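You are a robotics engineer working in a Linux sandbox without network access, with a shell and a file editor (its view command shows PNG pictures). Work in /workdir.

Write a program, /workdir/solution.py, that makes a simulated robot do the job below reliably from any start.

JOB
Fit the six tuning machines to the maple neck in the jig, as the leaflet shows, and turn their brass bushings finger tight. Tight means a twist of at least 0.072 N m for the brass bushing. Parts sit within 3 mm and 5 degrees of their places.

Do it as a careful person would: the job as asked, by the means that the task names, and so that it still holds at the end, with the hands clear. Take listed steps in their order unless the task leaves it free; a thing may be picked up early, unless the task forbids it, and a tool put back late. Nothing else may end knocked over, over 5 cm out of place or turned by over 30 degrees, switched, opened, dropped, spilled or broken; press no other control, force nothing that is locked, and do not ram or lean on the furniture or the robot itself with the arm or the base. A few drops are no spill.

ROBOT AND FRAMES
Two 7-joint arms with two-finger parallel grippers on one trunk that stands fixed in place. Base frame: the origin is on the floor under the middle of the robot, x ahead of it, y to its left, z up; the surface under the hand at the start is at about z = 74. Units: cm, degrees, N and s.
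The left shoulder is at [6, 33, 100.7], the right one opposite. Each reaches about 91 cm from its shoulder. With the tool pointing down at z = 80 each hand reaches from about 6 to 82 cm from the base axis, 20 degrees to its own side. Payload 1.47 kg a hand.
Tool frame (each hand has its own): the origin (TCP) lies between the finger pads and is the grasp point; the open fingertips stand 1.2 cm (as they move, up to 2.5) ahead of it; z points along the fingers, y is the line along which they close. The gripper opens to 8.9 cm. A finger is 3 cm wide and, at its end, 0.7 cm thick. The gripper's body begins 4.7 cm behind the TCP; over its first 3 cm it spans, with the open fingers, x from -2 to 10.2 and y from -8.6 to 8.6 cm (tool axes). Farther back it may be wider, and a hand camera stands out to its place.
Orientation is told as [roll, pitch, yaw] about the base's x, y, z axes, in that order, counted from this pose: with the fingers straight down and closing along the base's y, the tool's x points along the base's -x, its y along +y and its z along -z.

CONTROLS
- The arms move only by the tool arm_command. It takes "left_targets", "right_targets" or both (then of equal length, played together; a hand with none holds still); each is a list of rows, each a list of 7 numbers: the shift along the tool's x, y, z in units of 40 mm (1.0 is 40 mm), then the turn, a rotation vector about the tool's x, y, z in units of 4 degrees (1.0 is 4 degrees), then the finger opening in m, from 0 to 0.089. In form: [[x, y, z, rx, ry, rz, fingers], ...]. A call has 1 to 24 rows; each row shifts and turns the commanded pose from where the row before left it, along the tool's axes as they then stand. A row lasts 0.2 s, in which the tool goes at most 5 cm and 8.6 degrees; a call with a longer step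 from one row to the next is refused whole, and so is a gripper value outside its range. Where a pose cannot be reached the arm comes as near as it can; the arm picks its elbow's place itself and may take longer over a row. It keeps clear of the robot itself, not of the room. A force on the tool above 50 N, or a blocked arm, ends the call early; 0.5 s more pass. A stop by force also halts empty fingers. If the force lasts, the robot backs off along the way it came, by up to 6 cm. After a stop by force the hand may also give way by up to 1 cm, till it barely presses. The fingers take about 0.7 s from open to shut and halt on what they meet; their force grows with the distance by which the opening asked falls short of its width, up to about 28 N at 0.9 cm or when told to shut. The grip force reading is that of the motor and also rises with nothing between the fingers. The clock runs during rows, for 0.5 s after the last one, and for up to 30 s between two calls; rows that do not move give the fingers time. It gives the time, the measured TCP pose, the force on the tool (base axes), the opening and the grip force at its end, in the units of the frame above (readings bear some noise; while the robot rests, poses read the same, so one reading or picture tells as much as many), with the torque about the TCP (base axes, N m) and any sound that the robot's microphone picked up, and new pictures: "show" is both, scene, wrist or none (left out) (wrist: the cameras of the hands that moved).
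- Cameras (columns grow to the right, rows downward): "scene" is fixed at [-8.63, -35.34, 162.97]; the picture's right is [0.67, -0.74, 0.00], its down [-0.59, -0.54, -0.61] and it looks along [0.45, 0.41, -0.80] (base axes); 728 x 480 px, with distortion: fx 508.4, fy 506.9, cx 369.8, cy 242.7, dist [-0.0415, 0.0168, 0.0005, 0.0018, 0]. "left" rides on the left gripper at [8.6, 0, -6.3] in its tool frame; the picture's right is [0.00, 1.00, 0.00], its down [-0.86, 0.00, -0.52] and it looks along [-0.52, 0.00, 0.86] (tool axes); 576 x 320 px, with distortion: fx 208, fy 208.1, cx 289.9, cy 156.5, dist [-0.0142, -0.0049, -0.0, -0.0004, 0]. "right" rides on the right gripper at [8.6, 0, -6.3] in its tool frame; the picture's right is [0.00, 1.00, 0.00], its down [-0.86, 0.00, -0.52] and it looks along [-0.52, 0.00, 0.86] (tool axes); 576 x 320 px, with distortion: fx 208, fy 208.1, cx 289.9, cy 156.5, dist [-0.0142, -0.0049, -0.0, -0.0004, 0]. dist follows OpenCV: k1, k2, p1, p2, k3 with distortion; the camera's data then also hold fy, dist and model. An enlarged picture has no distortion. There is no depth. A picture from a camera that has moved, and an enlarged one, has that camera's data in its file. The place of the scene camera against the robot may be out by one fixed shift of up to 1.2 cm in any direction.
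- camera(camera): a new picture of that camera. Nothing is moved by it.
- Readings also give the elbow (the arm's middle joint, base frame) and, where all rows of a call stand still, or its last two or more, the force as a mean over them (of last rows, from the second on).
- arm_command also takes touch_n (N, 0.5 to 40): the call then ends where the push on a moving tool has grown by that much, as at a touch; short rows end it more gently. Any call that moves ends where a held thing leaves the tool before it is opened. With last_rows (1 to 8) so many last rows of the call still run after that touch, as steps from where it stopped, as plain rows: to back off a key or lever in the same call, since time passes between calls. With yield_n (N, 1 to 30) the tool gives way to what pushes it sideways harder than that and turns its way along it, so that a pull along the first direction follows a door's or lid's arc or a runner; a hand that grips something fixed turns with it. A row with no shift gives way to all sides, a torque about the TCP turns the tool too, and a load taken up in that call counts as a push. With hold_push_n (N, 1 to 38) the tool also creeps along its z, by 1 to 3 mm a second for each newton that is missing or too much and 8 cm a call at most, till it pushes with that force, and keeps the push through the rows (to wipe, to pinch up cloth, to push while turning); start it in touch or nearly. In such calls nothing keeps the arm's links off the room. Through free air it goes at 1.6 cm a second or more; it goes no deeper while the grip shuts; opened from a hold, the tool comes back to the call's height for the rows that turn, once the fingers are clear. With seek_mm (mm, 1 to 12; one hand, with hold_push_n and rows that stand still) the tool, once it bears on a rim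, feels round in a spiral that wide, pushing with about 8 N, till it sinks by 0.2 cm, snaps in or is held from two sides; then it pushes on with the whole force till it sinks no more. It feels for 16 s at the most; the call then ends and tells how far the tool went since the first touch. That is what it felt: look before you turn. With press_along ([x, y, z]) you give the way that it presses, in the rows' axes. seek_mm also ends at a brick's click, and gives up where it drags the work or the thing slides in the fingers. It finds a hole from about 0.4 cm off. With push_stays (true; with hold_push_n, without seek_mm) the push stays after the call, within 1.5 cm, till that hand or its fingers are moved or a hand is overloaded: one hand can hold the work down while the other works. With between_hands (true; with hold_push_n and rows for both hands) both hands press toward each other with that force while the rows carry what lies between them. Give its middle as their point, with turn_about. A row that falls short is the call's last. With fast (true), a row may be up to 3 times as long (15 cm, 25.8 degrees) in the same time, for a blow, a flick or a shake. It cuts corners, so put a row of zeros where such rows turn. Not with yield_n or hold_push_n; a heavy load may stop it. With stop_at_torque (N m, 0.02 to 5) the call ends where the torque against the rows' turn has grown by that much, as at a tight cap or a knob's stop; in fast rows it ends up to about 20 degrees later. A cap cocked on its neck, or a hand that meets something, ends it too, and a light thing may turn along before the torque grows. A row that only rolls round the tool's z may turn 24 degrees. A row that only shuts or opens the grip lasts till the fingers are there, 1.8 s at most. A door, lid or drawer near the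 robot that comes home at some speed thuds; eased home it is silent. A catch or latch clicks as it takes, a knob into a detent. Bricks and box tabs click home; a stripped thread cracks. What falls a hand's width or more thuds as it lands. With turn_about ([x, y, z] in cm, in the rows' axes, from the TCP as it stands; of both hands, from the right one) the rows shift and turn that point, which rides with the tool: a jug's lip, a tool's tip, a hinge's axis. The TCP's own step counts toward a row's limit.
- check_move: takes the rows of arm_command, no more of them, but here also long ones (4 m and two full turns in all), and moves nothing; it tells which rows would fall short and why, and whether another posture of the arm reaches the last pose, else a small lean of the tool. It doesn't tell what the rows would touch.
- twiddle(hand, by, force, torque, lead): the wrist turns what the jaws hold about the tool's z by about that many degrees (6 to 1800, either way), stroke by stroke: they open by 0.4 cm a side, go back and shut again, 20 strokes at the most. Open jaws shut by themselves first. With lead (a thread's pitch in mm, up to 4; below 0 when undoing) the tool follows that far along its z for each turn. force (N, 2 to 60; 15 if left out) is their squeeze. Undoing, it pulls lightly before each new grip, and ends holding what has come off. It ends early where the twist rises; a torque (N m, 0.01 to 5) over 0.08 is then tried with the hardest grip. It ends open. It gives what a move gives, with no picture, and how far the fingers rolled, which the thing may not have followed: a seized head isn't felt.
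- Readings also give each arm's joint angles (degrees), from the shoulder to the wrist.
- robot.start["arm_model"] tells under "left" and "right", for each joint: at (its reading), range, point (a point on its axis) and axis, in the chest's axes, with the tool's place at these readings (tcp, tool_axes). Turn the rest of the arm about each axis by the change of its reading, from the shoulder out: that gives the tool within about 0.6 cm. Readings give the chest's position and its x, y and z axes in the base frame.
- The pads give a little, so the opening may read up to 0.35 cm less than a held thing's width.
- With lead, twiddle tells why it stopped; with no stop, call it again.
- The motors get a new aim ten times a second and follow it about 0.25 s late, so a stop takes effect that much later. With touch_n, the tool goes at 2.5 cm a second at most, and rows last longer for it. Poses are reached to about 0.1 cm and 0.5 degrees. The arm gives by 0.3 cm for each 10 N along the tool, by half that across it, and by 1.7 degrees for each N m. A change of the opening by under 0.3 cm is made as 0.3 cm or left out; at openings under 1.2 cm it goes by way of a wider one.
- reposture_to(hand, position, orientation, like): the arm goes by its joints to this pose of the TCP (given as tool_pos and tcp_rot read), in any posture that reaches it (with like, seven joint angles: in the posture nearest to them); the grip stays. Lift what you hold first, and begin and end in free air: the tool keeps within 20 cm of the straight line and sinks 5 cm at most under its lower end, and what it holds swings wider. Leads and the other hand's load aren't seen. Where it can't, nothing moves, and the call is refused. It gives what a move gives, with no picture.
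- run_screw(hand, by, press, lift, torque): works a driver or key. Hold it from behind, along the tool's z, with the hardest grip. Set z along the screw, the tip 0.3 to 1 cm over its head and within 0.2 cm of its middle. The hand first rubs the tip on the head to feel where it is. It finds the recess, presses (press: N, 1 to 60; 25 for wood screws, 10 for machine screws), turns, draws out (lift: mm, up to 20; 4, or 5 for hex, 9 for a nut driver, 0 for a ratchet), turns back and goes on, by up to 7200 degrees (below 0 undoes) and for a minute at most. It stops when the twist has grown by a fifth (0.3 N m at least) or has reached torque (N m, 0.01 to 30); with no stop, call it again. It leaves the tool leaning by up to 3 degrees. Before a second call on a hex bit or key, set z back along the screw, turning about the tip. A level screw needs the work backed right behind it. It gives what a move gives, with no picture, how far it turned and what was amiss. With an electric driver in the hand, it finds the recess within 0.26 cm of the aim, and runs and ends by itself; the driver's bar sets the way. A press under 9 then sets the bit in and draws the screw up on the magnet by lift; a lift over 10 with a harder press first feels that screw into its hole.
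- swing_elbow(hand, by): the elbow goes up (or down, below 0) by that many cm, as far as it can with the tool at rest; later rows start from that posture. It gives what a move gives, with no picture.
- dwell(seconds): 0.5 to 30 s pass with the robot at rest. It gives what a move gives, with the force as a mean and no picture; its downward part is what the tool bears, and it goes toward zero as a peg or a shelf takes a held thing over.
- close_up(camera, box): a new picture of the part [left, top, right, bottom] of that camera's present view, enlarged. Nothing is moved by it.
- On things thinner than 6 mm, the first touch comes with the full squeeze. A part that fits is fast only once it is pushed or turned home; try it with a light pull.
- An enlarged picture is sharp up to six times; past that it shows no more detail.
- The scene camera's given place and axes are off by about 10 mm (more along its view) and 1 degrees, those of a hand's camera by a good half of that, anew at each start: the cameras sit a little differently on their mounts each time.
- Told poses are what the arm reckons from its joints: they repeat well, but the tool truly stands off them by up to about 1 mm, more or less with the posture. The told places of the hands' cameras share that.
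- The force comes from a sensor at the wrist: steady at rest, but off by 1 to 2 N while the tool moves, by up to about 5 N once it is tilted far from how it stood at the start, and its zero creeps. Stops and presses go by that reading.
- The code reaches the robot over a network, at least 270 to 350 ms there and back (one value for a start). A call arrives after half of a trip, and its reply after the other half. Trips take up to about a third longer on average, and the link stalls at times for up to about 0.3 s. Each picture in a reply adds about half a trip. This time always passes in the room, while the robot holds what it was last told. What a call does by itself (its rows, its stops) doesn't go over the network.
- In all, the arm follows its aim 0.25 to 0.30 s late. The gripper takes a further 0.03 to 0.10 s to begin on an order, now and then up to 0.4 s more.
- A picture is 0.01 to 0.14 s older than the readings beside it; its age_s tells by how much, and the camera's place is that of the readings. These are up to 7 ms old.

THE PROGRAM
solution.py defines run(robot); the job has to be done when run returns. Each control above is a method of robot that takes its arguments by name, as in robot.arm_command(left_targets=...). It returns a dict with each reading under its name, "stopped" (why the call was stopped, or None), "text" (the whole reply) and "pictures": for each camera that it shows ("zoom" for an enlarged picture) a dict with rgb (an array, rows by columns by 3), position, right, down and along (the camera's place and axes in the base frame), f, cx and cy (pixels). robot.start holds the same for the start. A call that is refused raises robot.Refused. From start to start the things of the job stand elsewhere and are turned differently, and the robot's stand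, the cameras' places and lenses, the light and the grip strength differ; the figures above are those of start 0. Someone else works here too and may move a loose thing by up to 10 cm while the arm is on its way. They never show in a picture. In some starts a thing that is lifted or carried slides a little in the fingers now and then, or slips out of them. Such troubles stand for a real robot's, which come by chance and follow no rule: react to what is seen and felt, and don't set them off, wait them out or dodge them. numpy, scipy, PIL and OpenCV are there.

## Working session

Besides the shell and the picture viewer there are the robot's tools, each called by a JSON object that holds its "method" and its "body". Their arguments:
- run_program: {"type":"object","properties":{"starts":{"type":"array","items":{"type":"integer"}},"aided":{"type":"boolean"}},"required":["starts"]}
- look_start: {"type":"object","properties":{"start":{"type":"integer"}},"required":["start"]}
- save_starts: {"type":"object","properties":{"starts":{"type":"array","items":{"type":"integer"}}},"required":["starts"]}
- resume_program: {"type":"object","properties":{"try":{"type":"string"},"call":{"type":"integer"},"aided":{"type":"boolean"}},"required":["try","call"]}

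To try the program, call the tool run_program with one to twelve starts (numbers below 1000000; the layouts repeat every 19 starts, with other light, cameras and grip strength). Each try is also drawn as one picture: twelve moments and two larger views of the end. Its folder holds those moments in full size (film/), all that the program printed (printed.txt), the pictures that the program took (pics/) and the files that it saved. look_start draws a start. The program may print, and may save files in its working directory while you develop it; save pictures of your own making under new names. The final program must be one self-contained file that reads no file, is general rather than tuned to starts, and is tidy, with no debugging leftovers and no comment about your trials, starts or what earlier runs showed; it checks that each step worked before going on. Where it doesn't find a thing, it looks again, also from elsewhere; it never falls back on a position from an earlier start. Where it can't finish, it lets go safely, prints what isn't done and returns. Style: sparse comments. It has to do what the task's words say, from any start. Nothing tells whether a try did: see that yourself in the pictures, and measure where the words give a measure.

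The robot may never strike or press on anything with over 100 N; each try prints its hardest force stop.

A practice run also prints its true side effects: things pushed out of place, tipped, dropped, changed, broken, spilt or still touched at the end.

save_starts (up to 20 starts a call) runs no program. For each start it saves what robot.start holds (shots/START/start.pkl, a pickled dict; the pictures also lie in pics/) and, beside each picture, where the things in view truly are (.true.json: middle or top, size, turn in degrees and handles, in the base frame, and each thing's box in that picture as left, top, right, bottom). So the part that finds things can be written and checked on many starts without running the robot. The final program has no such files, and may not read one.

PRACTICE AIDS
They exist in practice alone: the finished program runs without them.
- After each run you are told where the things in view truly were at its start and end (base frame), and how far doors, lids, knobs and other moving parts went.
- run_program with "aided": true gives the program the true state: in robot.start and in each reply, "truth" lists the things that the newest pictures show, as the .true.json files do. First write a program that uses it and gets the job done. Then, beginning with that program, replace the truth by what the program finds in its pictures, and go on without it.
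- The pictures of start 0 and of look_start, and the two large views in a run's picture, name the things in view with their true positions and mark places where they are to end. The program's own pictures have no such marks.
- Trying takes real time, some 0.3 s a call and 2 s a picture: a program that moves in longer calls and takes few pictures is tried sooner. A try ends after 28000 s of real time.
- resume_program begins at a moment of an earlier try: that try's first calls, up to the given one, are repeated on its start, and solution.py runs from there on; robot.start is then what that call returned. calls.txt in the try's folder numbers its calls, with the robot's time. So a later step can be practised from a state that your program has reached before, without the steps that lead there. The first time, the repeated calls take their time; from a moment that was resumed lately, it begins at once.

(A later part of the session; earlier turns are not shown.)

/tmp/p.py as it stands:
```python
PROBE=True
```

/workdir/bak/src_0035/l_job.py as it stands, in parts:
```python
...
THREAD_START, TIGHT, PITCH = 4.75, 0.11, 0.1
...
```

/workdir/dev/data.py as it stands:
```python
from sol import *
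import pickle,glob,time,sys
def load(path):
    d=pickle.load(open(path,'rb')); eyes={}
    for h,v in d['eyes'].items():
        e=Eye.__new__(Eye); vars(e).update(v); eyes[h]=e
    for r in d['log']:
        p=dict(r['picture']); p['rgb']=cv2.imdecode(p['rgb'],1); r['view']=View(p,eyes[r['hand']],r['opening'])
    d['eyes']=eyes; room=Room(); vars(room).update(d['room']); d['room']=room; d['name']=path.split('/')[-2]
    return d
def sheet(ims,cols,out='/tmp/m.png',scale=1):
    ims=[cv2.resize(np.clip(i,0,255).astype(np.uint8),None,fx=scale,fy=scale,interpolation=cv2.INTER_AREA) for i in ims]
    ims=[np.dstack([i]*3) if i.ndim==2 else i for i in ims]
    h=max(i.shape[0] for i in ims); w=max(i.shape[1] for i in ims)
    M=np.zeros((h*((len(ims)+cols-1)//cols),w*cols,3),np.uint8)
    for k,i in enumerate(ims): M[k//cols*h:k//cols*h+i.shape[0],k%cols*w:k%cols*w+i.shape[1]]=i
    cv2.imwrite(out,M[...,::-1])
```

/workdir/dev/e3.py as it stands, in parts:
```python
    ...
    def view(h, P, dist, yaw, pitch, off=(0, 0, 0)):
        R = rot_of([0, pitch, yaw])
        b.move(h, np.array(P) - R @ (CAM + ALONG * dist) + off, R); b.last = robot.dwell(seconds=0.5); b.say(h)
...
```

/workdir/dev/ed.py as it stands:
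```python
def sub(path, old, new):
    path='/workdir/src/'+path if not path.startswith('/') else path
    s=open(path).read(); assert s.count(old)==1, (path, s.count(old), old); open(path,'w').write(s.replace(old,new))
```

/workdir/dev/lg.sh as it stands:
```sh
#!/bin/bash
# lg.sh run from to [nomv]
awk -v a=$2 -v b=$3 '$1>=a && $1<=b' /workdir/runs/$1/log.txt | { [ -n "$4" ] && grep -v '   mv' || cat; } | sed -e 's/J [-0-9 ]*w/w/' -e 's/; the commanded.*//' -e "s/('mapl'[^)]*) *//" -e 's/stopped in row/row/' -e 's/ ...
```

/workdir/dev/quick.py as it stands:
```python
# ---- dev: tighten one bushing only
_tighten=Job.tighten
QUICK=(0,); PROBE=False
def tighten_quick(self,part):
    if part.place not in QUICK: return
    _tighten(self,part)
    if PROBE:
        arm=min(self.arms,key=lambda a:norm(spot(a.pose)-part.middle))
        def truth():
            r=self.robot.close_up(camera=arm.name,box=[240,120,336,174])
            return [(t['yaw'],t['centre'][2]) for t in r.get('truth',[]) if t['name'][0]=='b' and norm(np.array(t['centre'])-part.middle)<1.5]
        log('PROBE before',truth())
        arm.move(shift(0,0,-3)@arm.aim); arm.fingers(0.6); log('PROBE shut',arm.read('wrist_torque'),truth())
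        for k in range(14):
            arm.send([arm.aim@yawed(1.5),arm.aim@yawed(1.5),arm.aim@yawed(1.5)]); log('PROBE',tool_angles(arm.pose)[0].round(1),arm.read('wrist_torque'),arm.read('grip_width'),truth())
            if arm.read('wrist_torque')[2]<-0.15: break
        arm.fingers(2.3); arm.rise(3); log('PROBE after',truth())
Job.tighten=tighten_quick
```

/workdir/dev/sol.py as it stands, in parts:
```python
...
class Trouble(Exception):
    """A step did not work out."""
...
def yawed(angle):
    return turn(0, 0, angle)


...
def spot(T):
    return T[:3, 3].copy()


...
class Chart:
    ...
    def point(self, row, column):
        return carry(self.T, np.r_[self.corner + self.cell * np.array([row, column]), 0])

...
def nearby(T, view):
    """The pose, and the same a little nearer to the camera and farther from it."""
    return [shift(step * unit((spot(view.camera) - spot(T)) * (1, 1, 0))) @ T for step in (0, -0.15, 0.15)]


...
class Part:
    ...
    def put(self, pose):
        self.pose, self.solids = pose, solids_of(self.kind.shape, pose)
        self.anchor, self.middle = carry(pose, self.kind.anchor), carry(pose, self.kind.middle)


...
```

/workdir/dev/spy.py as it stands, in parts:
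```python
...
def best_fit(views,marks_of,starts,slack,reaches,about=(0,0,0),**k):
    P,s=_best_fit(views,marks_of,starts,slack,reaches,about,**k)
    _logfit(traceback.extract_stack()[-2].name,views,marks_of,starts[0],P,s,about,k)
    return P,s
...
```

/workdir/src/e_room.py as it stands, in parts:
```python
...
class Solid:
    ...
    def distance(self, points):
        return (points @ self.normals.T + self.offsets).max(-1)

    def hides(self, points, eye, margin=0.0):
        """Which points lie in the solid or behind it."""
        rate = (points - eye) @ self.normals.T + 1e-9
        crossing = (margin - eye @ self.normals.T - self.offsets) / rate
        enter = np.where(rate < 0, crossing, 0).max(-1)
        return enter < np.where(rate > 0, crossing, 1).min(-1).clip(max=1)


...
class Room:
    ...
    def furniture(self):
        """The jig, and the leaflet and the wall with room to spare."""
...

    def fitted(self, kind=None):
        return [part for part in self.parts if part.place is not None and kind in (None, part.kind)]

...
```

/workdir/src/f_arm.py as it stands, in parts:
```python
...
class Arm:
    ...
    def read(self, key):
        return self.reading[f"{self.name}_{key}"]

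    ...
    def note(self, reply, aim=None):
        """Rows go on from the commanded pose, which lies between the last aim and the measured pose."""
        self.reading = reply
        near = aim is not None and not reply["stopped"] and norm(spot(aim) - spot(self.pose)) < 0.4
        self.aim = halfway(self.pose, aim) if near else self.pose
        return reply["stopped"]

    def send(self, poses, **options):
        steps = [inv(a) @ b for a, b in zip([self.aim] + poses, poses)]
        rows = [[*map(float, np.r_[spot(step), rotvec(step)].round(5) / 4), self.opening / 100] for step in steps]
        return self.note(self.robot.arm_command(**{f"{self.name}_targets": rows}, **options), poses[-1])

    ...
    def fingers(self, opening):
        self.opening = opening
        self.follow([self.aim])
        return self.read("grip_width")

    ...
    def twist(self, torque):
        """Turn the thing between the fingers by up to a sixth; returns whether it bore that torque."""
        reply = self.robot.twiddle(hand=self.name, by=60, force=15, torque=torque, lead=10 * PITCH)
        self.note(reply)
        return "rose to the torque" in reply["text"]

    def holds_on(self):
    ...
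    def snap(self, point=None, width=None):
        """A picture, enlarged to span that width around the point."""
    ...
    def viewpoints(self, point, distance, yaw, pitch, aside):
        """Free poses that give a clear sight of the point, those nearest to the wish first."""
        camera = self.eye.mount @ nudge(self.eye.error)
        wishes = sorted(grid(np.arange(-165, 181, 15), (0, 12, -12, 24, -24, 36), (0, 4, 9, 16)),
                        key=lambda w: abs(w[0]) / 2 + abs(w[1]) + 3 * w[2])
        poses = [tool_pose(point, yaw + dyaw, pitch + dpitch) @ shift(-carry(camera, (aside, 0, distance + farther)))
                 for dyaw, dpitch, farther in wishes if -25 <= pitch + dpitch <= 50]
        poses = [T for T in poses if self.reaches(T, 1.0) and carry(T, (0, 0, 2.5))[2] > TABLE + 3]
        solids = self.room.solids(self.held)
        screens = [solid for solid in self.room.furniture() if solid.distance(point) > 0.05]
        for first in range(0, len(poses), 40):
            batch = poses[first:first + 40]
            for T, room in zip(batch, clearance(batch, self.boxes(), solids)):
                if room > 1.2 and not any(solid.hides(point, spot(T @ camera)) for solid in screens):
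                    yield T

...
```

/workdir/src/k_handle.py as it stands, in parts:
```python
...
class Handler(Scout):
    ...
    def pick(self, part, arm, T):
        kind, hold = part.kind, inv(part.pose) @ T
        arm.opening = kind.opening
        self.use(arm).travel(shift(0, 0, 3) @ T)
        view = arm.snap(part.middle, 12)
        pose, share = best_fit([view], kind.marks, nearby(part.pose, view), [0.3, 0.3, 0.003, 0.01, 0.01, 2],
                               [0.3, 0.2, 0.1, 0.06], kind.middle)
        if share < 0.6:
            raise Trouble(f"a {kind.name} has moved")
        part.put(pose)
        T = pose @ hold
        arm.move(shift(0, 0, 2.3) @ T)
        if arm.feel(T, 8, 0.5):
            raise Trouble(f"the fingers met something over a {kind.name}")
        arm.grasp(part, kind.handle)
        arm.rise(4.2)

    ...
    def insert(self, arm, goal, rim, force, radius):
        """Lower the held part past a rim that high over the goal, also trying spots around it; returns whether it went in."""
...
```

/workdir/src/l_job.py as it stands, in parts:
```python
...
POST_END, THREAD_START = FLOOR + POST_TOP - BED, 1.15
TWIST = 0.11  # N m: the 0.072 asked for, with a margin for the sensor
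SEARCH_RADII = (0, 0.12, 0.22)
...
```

```bash
cd /workdir && grep -h PROBE runs/025_start*/log.txt | cut -c1-120; dev/lg.sh 025_start198 498 540 | grep -v truth; python dev/show.py 025_start198 $(dev/lg.sh 025_start198 498 520 | grep pic | awk '{print $3}' | paste -sd,) 1.0 2
```

```text
 669 PROBE before [(-3.0, 78.9)]
 673 PROBE shut [0.04, -0.02, 0.03] [(-3.0, 78.9)]
 675 PROBE -33.8 [0.01, 0.02, 0.08] 1.19 [(-3.0, 78.9)]
 678 PROBE -35.2 [0.03, -0.01, 0.08] 1.23 [(-3.0, 78.9)]
 680 PROBE -36.7 [0.01, -0.02, 0.09] 1.23 [(-4.0, 78.9)]
 682 PROBE -38.1 [0.03, -0.03, 0.1] 1.23 [(-5.0, 78.9)]
 684 PROBE -39.8 [0.04, 0.0, 0.11] 1.23 [(-7.0, 78.9)]
 686 PROBE -41.2 [0.03, -0.03, 0.1] 1.23 [(-8.0, 78.9)]
 689 PROBE -42.6 [0.03, -0.03, 0.11] 1.23 [(-9.0, 78.9)]
 691 PROBE -44.1 [0.02, -0.08, 0.12] 1.23 [(-11.0, 78.9)]
 693 PROBE -45.6 [0.02, -0.07, 0.14] 1.23 [(-12.0, 78.9)]
 695 PROBE -47.1 [0.02, -0.04, 0.14] 1.23 [(-12.0, 78.9)]
 698 PROBE -48.6 [0.03, -0.04, 0.11] 1.29 [(-12.0, 78.9)]
 700 PROBE -50.2 [-0.01, 0.02, 0.13] 1.29 [(-13.0, 78.9)]
 702 PROBE -51.6 [-0.01, -0.02, 0.13] 1.29 [(-13.0, 78.9)]
 704 PROBE -53.1 [0.01, -0.02, 0.11] 1.29 [(-13.0, 78.9)]
 707 PROBE after [(-13.0, 78.9)]
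 626 PROBE before [(57.0, 78.9)]
 631 PROBE shut [0.01, 0.0, -0.02] [(57.0, 78.9)]
 633 PROBE -33.9 [0.01, -0.06, 0.03] 1.19 [(57.0, 78.9)]
 635 PROBE -35.5 [0.0, -0.03, 0.05] 1.22 [(57.0, 78.9)]
 637 PROBE -36.9 [-0.02, -0.04, 0.06] 1.22 [(56.0, 78.9)]
 639 PROBE -38.3 [-0.01, -0.04, 0.06] 1.22 [(54.0, 78.9)]
 641 PROBE -39.9 [0.02, -0.02, 0.08] 1.22 [(53.0, 78.9)]
 643 PROBE -41.4 [0.01, -0.08, 0.08] 1.22 [(52.0, 78.9)]
 645 PROBE -42.8 [0.04, -0.09, 0.07] 1.22 [(51.0, 78.9)]
 647 PROBE -44.3 [0.02, -0.07, 0.08] 1.22 [(49.0, 78.9)]
 649 PROBE -45.8 [0.01, -0.09, 0.07] 1.22 [(49.0, 78.9)]
 651 PROBE -47.3 [0.01, -0.08, 0.1] 1.3 [(48.0, 78.9)]
 654 PROBE -48.8 [-0.01, -0.06, 0.1] 1.3 [(48.0, 78.9)]
 656 PROBE -50.2 [0.04, -0.14, 0.09] 1.3 [(48.0, 78.9)]
 658 PROBE -51.9 [0.05, -0.09, 0.09] 1.3 [(48.0, 78.9)]
 660 PROBE -53.3 [0.04, -0.06, 0.07] 1.33 [(47.0, 78.9)]
 663 PROBE after [(47.0, 78.9)]
 501 mv l [ 27.99 45. 103.02] [-151.7 0. 0. ] u-0 w 7.0 F [-0.5, -0.6, 0.2] M [0.09, -0.08, -0.01] miss [-0.01 0. 0.02] 
 504 mv r [ 34.03 -22.01 103.01] [91.4 -0.1 -0.1] u-110 w 8.01 F [0.0, 0.2, -0.2] M [-0.03, 0.02, 0.03] miss [ 0.03 -0.01 0.01] 
 506 mv r [ 34.01 -22. 102.98] [91.3 0.2 0. ] u-110 w 8.01 F [-0.5, -0.3, 0.1] M [0.04, -0.06, 0.03] miss [ 0.01 0. -0.02] 
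 509 mv r [39.59 7.11 84.83] [100. -0.2 0.2] u-130 w 8.01 F [0.0, -0.1, -0.1] M [0.02, 0.0, 0.03] miss [-0.06 0.03 0.06] 
 509 pic 78 inspect
 513 mv r [38.44 7.05 84.73] [-179.9 12.2 -0.2] u-69 w 8.01 F [-0.1, 0.0, -0.1] M [0.0, 0.01, 0.03] miss [0.03 0.07 0.1 ] 
 513 pic 79 inspect
 513 identify bushing [78, 79] 0.83 [40.15 7.46 74.04] y59.2 t2.0 foot 74.03
 518 mv r [39.09 7.55 80.01] [179.3 0. 0. ] u-51 w 2.31 F [-0.3, 0.0, 0.4] M [0.02, -0.02, 0.04] miss [-0.08 0.07 0.06] 
 518 pic 80 pick
 518 fit pick [80] 0.35 [40.07 7.44 74.05] y59.5 t0.0 d [-0.05 -0.03 0. ] [0. 0. 0.3]
 518 PRINT a bushing has moved; trying again
 520 mv r [39.15 7.51 79.93] [179.1 -0.1 0. ] u-51 w 2.31 F [-0.4, 0.1, 0.2] M [-0.02, -0.05, 0.03] miss [ 0.02 -0.01 -0.05] 
 522 mv r [39.15 7.49 85.5 ] [179.1 -0.1 0. ] u-51 w 2.31 F [-0.3, 0.0, 0.1] M [0.0, -0.03, 0.02] miss [ 0. -0.02 0. ] 
 522 STEP fit_bushing (0,) call 264 real 417
 526 mv r [39.67 7.02 84.77] [99.7 0. 0.1] u-130 w 2.31 F [-0.4, 0.1, 0.0] M [-0.02, -0.05, 0.02] miss [ 0.02 -0.03 -0. ] 
 526 pic 81 inspect
 529 mv r [38.45 6.82 84.64] [180. 12.1 -0.1] u-69 w 2.31 F [0.1, -0.1, -0.1] M [0.0, 0.02, 0.02] miss [ 0.04 -0.12 0.01] 
 529 pic 82 inspect
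 529 identify bushing [81, 82] 0.85 [40.13 7.5 74.13] y179.4 t1.6 foot 74.12
 535 mv r [39.14 7.6 79.94] [179.5 0.1 0.2] u-52 w 2.31 F [-0.4, 0.2, 0.0] M [-0.02, -0.04, 0.03] miss [-0.02 0.11 -0.01] 
 535 pic 83 pick
 535 fit pick [83] 0.35 [40.05 7.47 74.05] y-179.7 t0.0 d [-0.06 -0.01 0. ] [-0. 0. 0.8]
 535 PRINT a bushing has moved; trying again
 537 mv r [39.13 7.59 79.97] [179.5 0.1 0.2] u-52 w 2.31 F [-0.6, 0.3, -0.2] M [-0.04, -0.07, 0.03] miss [-0.02 0.04 0.02] 
 539 mv r [39.12 7.56 85.46] [179.4 0.1 0.1] u-52 w 2.31 F [-0.2, 0.1, -0.1] M [-0.02, -0.02, 0.03] miss [-0.01 -0.03 -0.04] 
 539 STEP fit_bushing (0,) call 272 real 433Traceback (most recent call last):
  File "/workdir/dev/show.py", line 24, in <module>
    P,F=read(sys.argv[1]); ns=[int(a) for a in sys.argv[2].split(',')]; up=float(sys.argv[3]) if len(sys.argv)>3 else 1.3
                               ~~~^^^
ValueError: invalid literal for int() with base 10: 'pick'
```

View /tmp/m.png

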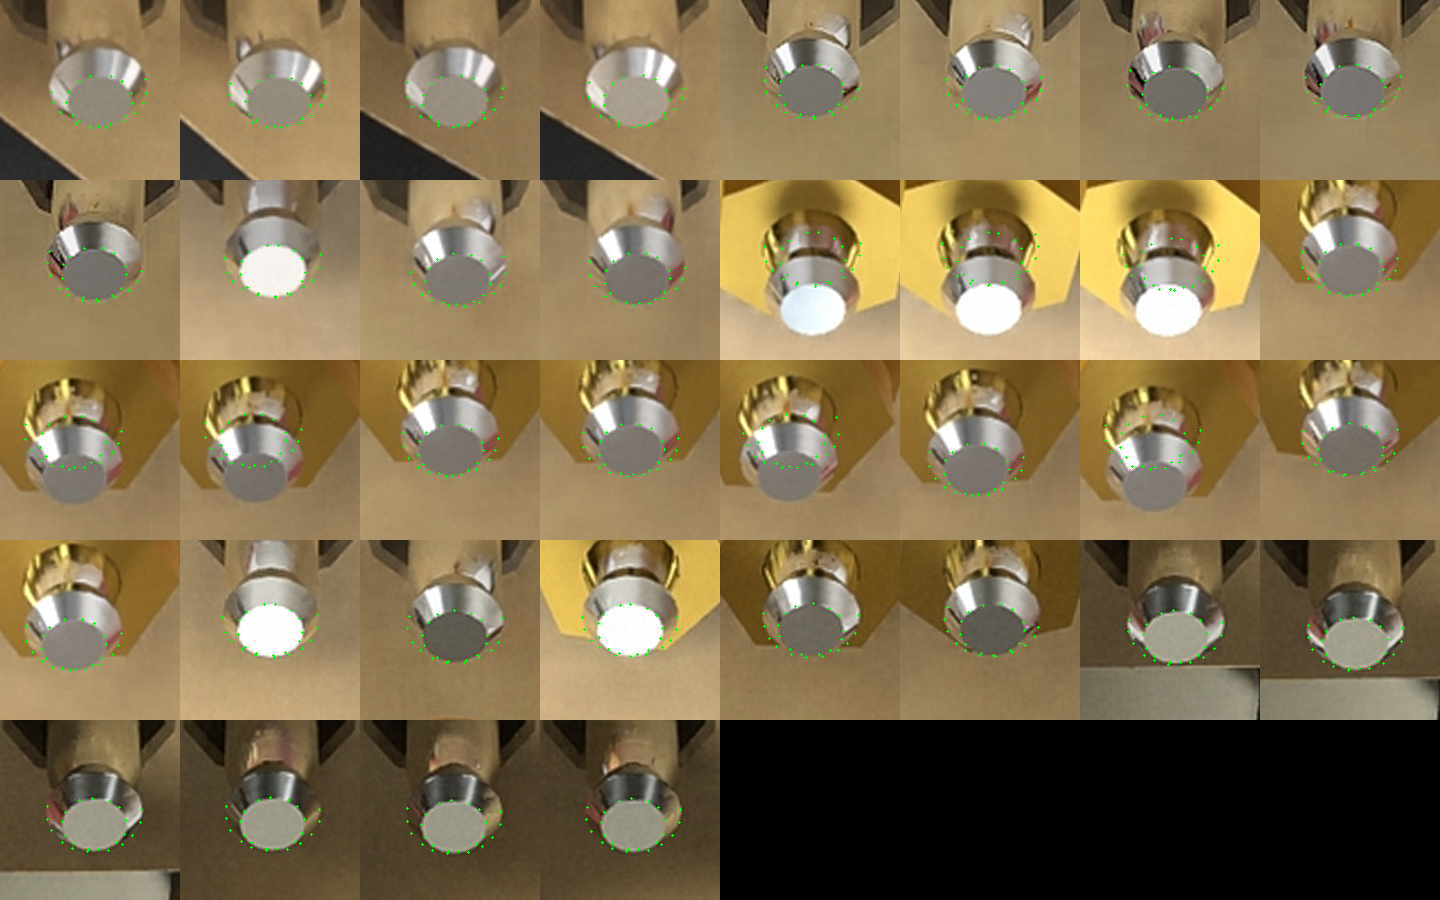

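```bash
cd /workdir && python dev/show.py 025_start198 78,79,80,-80 1.0 2
```

```text
(no output)
```

View /tmp/m.png

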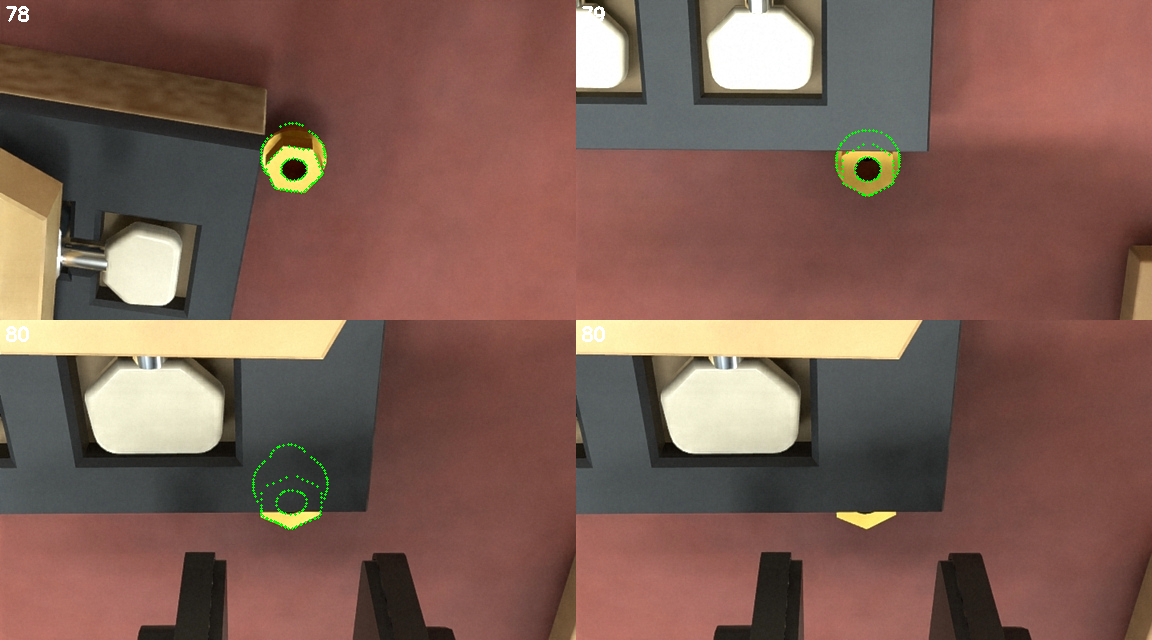

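```bash
cd /workdir && python - <<'E'
import sys; sys.path.insert(0,'dev')
from ed import sub
sub('e_room.py','''    def fitted(self, kind=None):
''','''    def screens(self, point):
        """The large things that may hide the point."""
        solids = self.furniture() + (self.neck.solids if self.neck else [])
        return [solid for solid in solids if solid.distance(point) > 0.05]

    def fitted(self, kind=None):
''')
sub('f_arm.py','''        solids = self.room.solids(self.held)
        screens = [solid for solid in self.room.furniture() if solid.distance(point) > 0.05]
''','''        solids, screens = self.room.solids(self.held), self.room.screens(point)
''')
sub('k_handle.py','''        view = arm.snap(part.middle, 12)
        pose, share = best_fit([view], kind.marks, nearby(part.pose, view), [0.3, 0.3, 0.003, 0.01, 0.01, 2],
                               [0.3, 0.2, 0.1, 0.06], kind.middle)
        if share < 0.6:
            raise Trouble(f"a {kind.name} has moved")
        part.put(pose)
        T = pose @ hold
''','''        view, screens = arm.snap(part.middle, 12), self.room.screens(part.anchor)
        if not any(solid.hides(part.anchor, spot(view.camera)) for solid in screens):
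            pose, share = best_fit([view], kind.marks, nearby(part.pose, view), [0.3, 0.3, 0.003, 0.01, 0.01, 2],
                                   [0.3, 0.2, 0.1, 0.06], kind.middle, screens=screens)
            if share < 0.6:
                raise Trouble(f"a {kind.name} has moved")
            part.put(pose)
        T = part.pose @ hold
''')
sub('f_arm.py','''        """Turn the thing between the fingers by up to a sixth; returns whether it bore that torque."""
        reply = self.robot.twiddle(hand=self.name, by=60, force=15, torque=torque, lead=10 * PITCH)
        self.note(reply)
        return "rose to the torque" in reply["text"]
''','''        """Grip hard and turn on in small steps; returns whether the thing came to bear that torque at rest."""
        zero, width = self.read("wrist_torque")[2], self.fingers(0)
        for _ in range(20):
            self.send([self.aim @ yawed(2.5)] * 3)
            if self.read("wrist_torque")[2] - zero > torque:
                return True
            if self.read("grip_width") > width + 0.12:
                break
        return False
''')
sub('l_job.py','''TWIST = 0.11  # N m''','''TWIST = 0.115  # N m''')
E
python - <<'E'
import sys; sys.path.insert(0,'/workdir/dev')
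from ed import sub
sub('/workdir/dev/quick.py','arm.fingers(0.6)','arm.fingers(0)')
sub('/workdir/dev/quick.py','range(14)','range(16)')
sub('/workdir/dev/quick.py','arm.send([arm.aim@yawed(1.5),arm.aim@yawed(1.5),arm.aim@yawed(1.5)])','arm.send([arm.aim@yawed(2)]*3)')
E
dev/build.sh dev/spy.py dev/quick.py /tmp/p.py; dev/lg.sh 025_start198 350 420 nomv | grep -v "truth\|  pic"; grep "STEP\|PRINT" runs/025_start207/log.txt | tail -8
```

```text
 350 pic 51 inspect
 350 identify tuning machine [50, 51] 0.98 [ 36.78 -20.86 74.12] y-118.6 t0.2 foot 74.12
 352 pic 52 pick
 352 fit pick [52] 1.00 [ 36.76 -20.92 74.05] y-118.1 t0.0 d [-0.01 -0.05 0. ] [-0. -0. 0.5]
 359 PRINT the tuning machine slipped out of the fingers; trying again
 364 STEP fit_tuner (4,) call 179 real 292
 367 pic 53 inspect
 371 pic 54 inspect
 371 identify tuning machine [53, 54] 0.98 [ 36.84 -20.99 74.07] y-119.3 t0.3 foot 74.07
 373 pic 55 pick
 373 fit pick [55] 0.99 [ 36.84 -21.03 74.05] y-118.9 t0.0 d [ 0.01 -0.02 0. ] [ 0. -0. 0.5]
 385 pic 56 fit_tuner
 385 fit gauge [56] 0.85 [46.41 13.26 81.39] y86.3 t0.6 d [-0.19 0.05 -0. ] [-0.2 0.5 3.7]
 389 pic 57 fit_tuner
 389 fit gauge [57] 0.91 [46.38 13.06 77.6 ] y87.7 t0.9 d [ 0.03 0.02 -0. ] [0. 1.2 2.3]
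 389 fit sight_jig [57] 0.90 [48.47 13.18 74.05] y-0.1 t0.0 d [-0.06 0.01 0. ] [-0. 0. -0.]
 397 pic 58 fit_tuner
 397 fit sight_jig [58] 0.79 [48.5 13.17 74.05] y-0.1 t0.0 d [-0.03 -0. 0. ] [ 0. -0. -0.]
 397 fit seated [58] 0.95 [46.41 13.18 76.45] y90.1 t0.5 d [0.01 0.01 0. ] [-0.4 0.3 0.2]
 397 STEP fit_tuner (5,) call 199 real 320
 401 pic 59 inspect
 404 pic 60 inspect
 404 identify tuning machine [59, 60] 0.97 [ 29.58 -20.76 74.09] y27.2 t0.2 foot 74.08
 407 pic 61 pick
 407 fit pick [61] 0.94 [ 29.57 -20.77 74.05] y27.1 t0.0 d [-0.01 -0.01 0. ] [ 0. 0. -0.1]
 417 pic 62 fit_tuner
 417 fit gauge [62] 0.95 [46.29 9.43 81.54] y89.3 t0.9 d [-0.07 0.02 -0. ] [0.2 0.2 0.9]
 406 STEP fit_tuner (5,) call 208 real 327
 440 STEP lay_neck () call 228 real 354
 495 STEP fit_bushing (0,) call 260 real 400
 663 STEP fit_bushing (1,) call 343 real 603
 754 STEP fit_bushing (2,) call 389 real 675
 782 STEP fit_bushing (3,) call 405 real 697
 809 STEP fit_bushing (4,) call 421 real 721
 840 STEP fit_bushing (5,) call 439 real 752
```

{"method": "run_program", "body": {"starts": [217,193], "aided": true}}

```text
start 217: the program ran to its end; ended at 801 s after 396 calls; force stops 0; side effects: none; picture: runs/026_start217/film.png
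truly, at the start (base frame, cm): maple neck middle [32.6, 39.8, 75.4], turned -85.0 degrees; tuning machine middle [50.6, 0.5, 75.9], turned 163.0 degrees; tuning machine middle [34.1, 4.3, 75.9], turned -93.0 degrees; tuning machine middle [55.2, -19.5, 75.9], turned 113.0 degrees; tuning machine middle [64.1, -2.9, 75.9], turned -168.0 degrees; tuning machine middle [38.0, -21.8, 75.9], turned -118.0 degrees; tuning machine middle [29.1, -19.3, 75.9], turned 27.0 degrees; brass bushing middle [44.7, -14.0, 74.7], turned 69.0 degrees; brass bushing middle [50.7, -10.2, 74.7], turned -156.0 degrees; brass bushing middle [43.4, -4.1, 74.7], turned 2.0 degrees; brass bushing middle [40.1, 7.5, 74.7], turned 33.0 degrees; brass bushing middle [48.4, -17.0, 74.7], turned -97.0 degrees; brass bushing middle [53.9, -5.1, 74.7], turned 69.0 degrees; leaflet middle [68.6, 28.1, 87.3], turned -89.0 degrees; small peg board middle [33.5, -6.0, 74.9], turned -90.0 degrees
truly, at the end (base frame, cm): maple neck middle [32.6, 39.8, 75.4], turned -85.0 degrees; tuning machine middle [52.1, 16.7, 78.3], turned -90.0 degrees; tuning machine middle [52.1, 13.0, 78.3], turned -89.0 degrees; tuning machine middle [44.9, 17.2, 78.3], turned 91.0 degrees; tuning machine middle [52.1, 9.1, 78.3], turned -91.0 degrees; tuning machine middle [44.1, -8.1, 75.2], turned -57.0 degrees; tuning machine middle [44.9, 13.5, 78.3], turned 89.0 degrees; brass bushing middle [44.7, -14.0, 74.7], turned 69.0 degrees; brass bushing middle [50.7, -10.2, 74.7], turned -156.0 degrees; brass bushing middle [43.4, -4.1, 74.7], turned 2.0 degrees; brass bushing middle [40.1, 7.5, 74.7], turned 33.0 degrees; brass bushing middle [48.4, -17.0, 74.7], turned -97.0 degrees; brass bushing middle [53.9, -5.1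, 74.7], turned 69.0 degrees
279 a tuning machine has moved; trying again
290 a tuning machine is not where it was; trying again
431 the tuning machine slipped out of the fingers; trying again
441 a tuning machine is not where it was; trying again
548 a tuning machine is not where it was; trying again
572 a tuning machine is not where it was; trying again
602 a tuning machine is not where it was; trying again
625 a tuning machine is not where it was; trying again
655 a tuning machine is not where it was; trying again
678 a tuning machine is not where it was; trying again
708 a tuning machine is not where it was; trying again
741 a tuning machine is not where it was; trying again
762 a tuning machine is not where it was; trying again
792 a tuning machine is not where it was; trying again
792 tuning machine 6 failed again and again; not done: tuning machine 6, the neck, bushing 1, bushing 2, bushing 3, bushing 4, bushing 5, bushing 6
clock 801 real 602

start 193: the program ran to its end; ended at 1154 s after 470 calls; force stops 0; side effects: tm neck on the floor; picture: runs/026_start193/film.png
truly, at the start (base frame, cm): maple neck middle [52.6, 40.3, 75.4], turned 85.0 degrees; tuning machine middle [66.5, -23.1, 75.9], turned -107.0 degrees; tuning machine middle [49.4, -32.0, 75.9], turned -119.0 degrees; tuning machine middle [76.4, -14.6, 75.9], turned 57.0 degrees; tuning machine middle [77.4, -31.1, 75.9], turned -115.0 degrees; tuning machine middle [63.4, -8.6, 75.9], turned 125.0 degrees; tuning machine middle [85.5, -11.0, 75.9], turned 93.0 degrees; brass bushing middle [50.8, 1.6, 74.7], turned 15.0 degrees; brass bushing middle [55.5, -23.0, 74.6], turned -14.0 degrees; brass bushing middle [42.9, -24.7, 74.7], turned 61.0 degrees; brass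 bushing middle [44.8, -5.9, 74.7], turned -124.0 degrees; brass bushing middle [57.8, -14.2, 74.7], turned 95.0 degrees; brass bushing middle [57.7, -18.3, 74.7], turned -127.0 degrees; small peg board middle [49.4, -16.5, 74.9], turned -86.0 degrees
truly, at the end (base frame, cm): maple neck middle [-11.8, 56.2, 1.3], turned 143.0 degrees; tuning machine middle [67.1, -0.8, 78.3], turned -90.0 degrees; tuning machine middle [59.9, -0.4, 78.3], turned 90.0 degrees; tuning machine middle [67.1, 2.9, 78.3], turned -90.0 degrees; tuning machine middle [59.9, 3.4, 78.3], turned 89.0 degrees; tuning machine middle [67.1, 6.8, 78.3], turned -90.0 degrees; tuning machine middle [59.9, 7.2, 78.3], turned 90.0 degrees; brass bushing middle [50.8, 1.6, 74.7], turned 15.0 degrees; brass bushing middle [55.5, -23.0, 74.6], turned -14.0 degrees; brass bushing middle [42.9, -24.7, 74.7], turned 61.0 degrees; brass bushing middle [44.8, -5.9, 74.7], turned -124.0 degrees; brass bushing middle [57.8, -14.2, 74.7], turned 95.0 degrees; brass bushing middle [57.7, -18.3, 74.7], turned -127.0 degrees
533 the right hand has no view of the place; trying again
604 the neck is nowhere to be seen; trying again
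670 the neck is nowhere to be seen; trying again
736 the neck is nowhere to be seen; trying again
803 the neck is nowhere to be seen; trying again
870 the neck is nowhere to be seen; trying again
939 the neck is nowhere to be seen; trying again
1007 the neck is nowhere to be seen; trying again
1076 the neck is nowhere to be seen; trying again
1145 the neck is nowhere to be seen; trying again
1145 the neck failed again and again; not done: the neck, bushing 1, bushing 2, bushing 3, bushing 4, bushing 5, bushing 6
clock 1153 real 846
```

```bash
cd /workdir && awk '$1>=490 && $1<=565' runs/026_start193/log.txt | sed -e "s/('bras'[^)]*) *//g;s/('tuni'[^)]*) *//g" -e 's/  */ /g' | cut -c1-300
```

```text
 491 mv r [63.13 2.3 87.61] [90.2 -0.1 0.2] u-121 J 51 51 -35 63 28 73 109 w 8.0 F [0.6, 0.2, 0.5] M [-0.02, 0.09, -0.01] miss [-0.01 -0.04 0.01] 
 491 pic 79 check_tuners
 491 fit sight_jig [79] 0.86 [63.6 3.25 74.15] y0.1 t0.0 d [-0.02 -0. -0. ] [ 0. -0. 0.1]
 491 fit seated [79] 0.96 [65.69 7.1 76.53] y-90.5 t0.9 d [-0.03 0.04 0. ] [-0.5 -0.8 -0.6]
 491 fit sight_jig [79] 0.86 [63.6 3.25 74.15] y0.1 t0.0 d [-0.02 -0. -0. ] [ 0. -0. 0.1]
 491 fit seated [79] 0.95 [65.77 3.22 76.53] y-89.9 t1.1 d [ 0.05 -0.01 0. ] [-0.8 -0.7 0. ]
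 491 fit sight_jig [79] 0.86 [63.6 3.25 74.15] y0.1 t0.0 d [-0.02 -0. -0. ] [ 0. -0. 0.1]
 491 fit seated [79] 0.93 [65.72 -0.52 76.53] y-90.1 t1.0 d [-0.01 0.03 0. ] [-0.7 -0.7 -0.2]
 491 fit sight_jig [79] 0.86 [63.6 3.25 74.15] y0.1 t0.0 d [-0.02 -0. -0. ] [ 0. -0. 0.1]
 491 fit seated [79] 0.90 [61.51 7.01 76.55] y90.3 t0.2 d [ 0.01 -0.04 0. ] [-0.2 0.1 0.3]
 491 fit sight_jig [79] 0.86 [63.6 3.25 74.15] y0.1 t0.0 d [-0.02 -0. -0. ] [ 0. -0. 0.1]
 491 fit seated [79] 0.91 [61.5 3.21 76.55] y89.5 t0.4 d [ 0. -0.02 0. ] [-0.4 0.1 -0.5]
 491 fit sight_jig [79] 0.86 [63.6 3.25 74.15] y0.1 t0.0 d [-0.02 -0. -0. ] [ 0. -0. 0.1]
 491 fit seated [79] 0.95 [61.5 -0.58 76.55] y89.8 t0.5 d [-0. -0.02 0. ] [-0.4 0.2 -0.3]
 497 mv r [ 27.98 -45.02 102.95] [151.4 0.2 -0.1] u0 J 40 -69 -38 141 -36 101 45 w 8.0 F [0.2, 0.3, 0.1] M [-0.02, 0.04, 0.01] miss [-0.02 -0.02 -0.05] 
 499 mv r [ 27.96 -44.99 102.98] [151.7 -0.1 0.2] u0 J -28 -46 0 144 0 82 0 w 8.0 F [-0.1, 0.6, 0.4] M [-0.08, -0.01, 0.01] miss [-0.04 0.01 -0.02] 
 504 mv l [54.35 59.57 89.58] [74.9 10.3 0.3] u-141 J -22 26 -12 94 12 69 -143 w 2.16 F [-0.3, -0.4, -0.2] M [0.05, -0.04, 0.02] miss [-0.04 0.08 0.02] 
 504 pic 80 measure_neck
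 507 mv l [50.91 15.69 89.46] [75. 9.7 0.1] u-97 J 8 7 9 122 11 52 -94 w 2.16 F [0.1, 0.0, 0.0] M [0.0, 0.02, 0.0] miss [ 0.08 0.06 -0.1 ] 
 507 pic 81 measure_neck
 507 fit measure_neck [80, 81] 0.99 [54.28 61.55 74.1 ] y175.4 t0.0 d [ 0.09 0.02 -0.04] [-0. 0. 0.]
 510 mv l [52.9 36.17 91.67] [89.9 8.5 0.1] u-105 J -5 4 -2 121 10 57 -103 w 2.16 F [-0.2, -0.4, 0.2] M [0.06, -0.02, 0.01] miss [-0.03 0.03 -0.15] 
 510 pic 82 pick_neck
 516 mv l [52.44 38.42 86.01] [-94.2 0.3 0.2] u80 J 2 8 -8 127 1 46 78 w 6.4 F [0.6, 0.0, -0.1] M [-0.01, 0.11, 0.02] miss [0.03 0.09 0. ] 
 516 pic 83 pick_neck
 516 fit pick_neck [83] 0.93 [54.29 61.55 74.08] y175.3 t0.0 d [ 0.02 -0. -0.02] [-0. 0. -0.1]
 518 mv l [52.38 38.37 79.93] [-94.9 0.1 -0.2] u79 J 1 15 -8 129 3 36 76 w 6.4 F [0.7, -0.2, 0.3] M [0.02, 0.11, 0.0] miss [-0.01 0.04 -0.06] 
 520 mv l [52.41 38.33 77.02] [-94.9 0. -0.1] u79 J 1 19 -7 129 4 32 76 w 6.4 F [0.3, 0.2, -0.1] M [-0.05, 0.06, 0.01] miss [ 0.02 -0. 0.03] 
 522 mv l [52.41 38.34 77.04] [-94.8 0. -0.1] u79 J 1 19 -7 129 4 32 76 w 4.76 F [-0.9, -0.4, 0.9] M [-0.05, -0.06, 0.02] miss [0.01 0.01 0.03] 
 523 mv l [52.38 38.34 79.03] [-94.8 0.1 -0.1] u79 J 1 16 -8 129 4 35 76 w 4.76 F [0.1, -0.1, -4.4] M [0.0, 0.04, 0.01] miss [-0.02 0. 0.01] 
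 529 mv l [41.86 31.61 87.71] [146.3 0.1 0.1] u-32 J 19 -14 -16 147 -5 46 -27 w 4.76 F [0.2, -0.3, -5.0] M [0.02, 0.04, 0.02] miss [ 0.08 0.06 -0.08] 
 533 mv l [63.59 26.45 85.91] [89.6 0. -0.5] u-84 J 25 28 -21 99 12 54 -92 w 4.76 F [0.1, -0.1, -4.3] M [0.0, 0.04, 0.0] miss [ 0.03 -0.04 0.12] 
 533 PRINT the right hand has no view of the place; trying again
 539 mv l [41.76 34.11 85.92] [-154. 0. 0.4] u24 J 13 -12 -15 149 -4 43 27 w 4.84 F [0.1, -6.2, -3.6] M [-0.18, -0.07, -1.37] miss [-0.02 -0.4 0.07] 
 544 mv l [41.48 33.98 82.73] [-154.6 -0.3 0.1] u23 J 13 -8 -15 151 -3 37 26 w 4.8 F [-0.3, -2.0, -4.0] M [0.0, 0.06, -0.33] miss [-0.28 -0.13 1.46] ["stopped in row 18 (left hand): the force on the tool changed by as much as was asked; the commanded pose now lies on the row's line, as far along as 
 545 mv l [41.51 34.11 82.72] [-153.7 -0.3 0.1] u24 J 13 -8 -15 151 -3 37 27 w 6.44 F [0.0, -0.2, 0.3] M [0.04, 0.02, 0.01] miss [ 0.03 0.13 -0.01] ['heard: thud']
 547 mv l [41.54 34.03 86.76] [-153.6 -0.2 0.1] u24 J 12 -14 -14 148 -4 45 28 w 6.44 F [-0.3, -0.1, -0.1] M [0.0, -0.03, 0.01] miss [ 0.05 -0.01 0.03] ['heard: thud']
 547 STEP lay_neck () call 272 real 429
 551 mv l [61.83 42.69 95.06] [75.3 10.2 0.3] u-122 J 1 24 -18 88 16 75 -126 w 6.44 F [0.4, -0.3, -0.8] M [0.02, 0.07, -0.01] miss [-0.02 0.16 -0.01] 
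 551 pic 84 measure_neck
 555 mv l [22.09 23.52 95.07] [75.4 9.6 -0.2] u-92 J 16 -66 2 166 11 80 -89 w 6.44 F [0.2, -0.1, -0.2] M [0.01, 0.06, -0.01] miss [-0.05 -0.06 -0.24] 
 555 pic 85 measure_neck
 555 fit measure_neck [84, 85] 0.08 [62.28 43.96 79.66] y115.5 t0.4 d [-0.21 -0.03 0. ] [ 0. -0. -0.]
 555 fit measure_neck [84, 85] 0.11 [60.05 46.71 78.33] y116.2 t3.8 d [ 3.07 0.64 -0.03] [ 3.2 -1.7 0.7]
 562 mv l [ 46.87 34.37 101.93] [-93. 11.3 0. ] u97 J -67 -31 59 123 16 72 71 w 6.44 F [0.3, 0.0, 0.2] M [-0.02, 0.07, 0.03] miss [ 0.04 -0.04 -0.03] 
 564 mv l [ 53.05 37.12 103.67] [-44.8 12. -0.1] u137 J -110 -30 91 97 19 88 113 w 6.44 F [1.3, -0.2, -0.2] M [0.01, 0.2, 0.02] miss [ 0.04 -0.01 0.01] 
 564 pic 86 locate_neck
 564 fit locate_neck [86] 0.62 [38.92 62.13 74.15] y179.1 t0.0 d [ 0.43 1.37 -0. ] [ 0. 0. -0.8]
```

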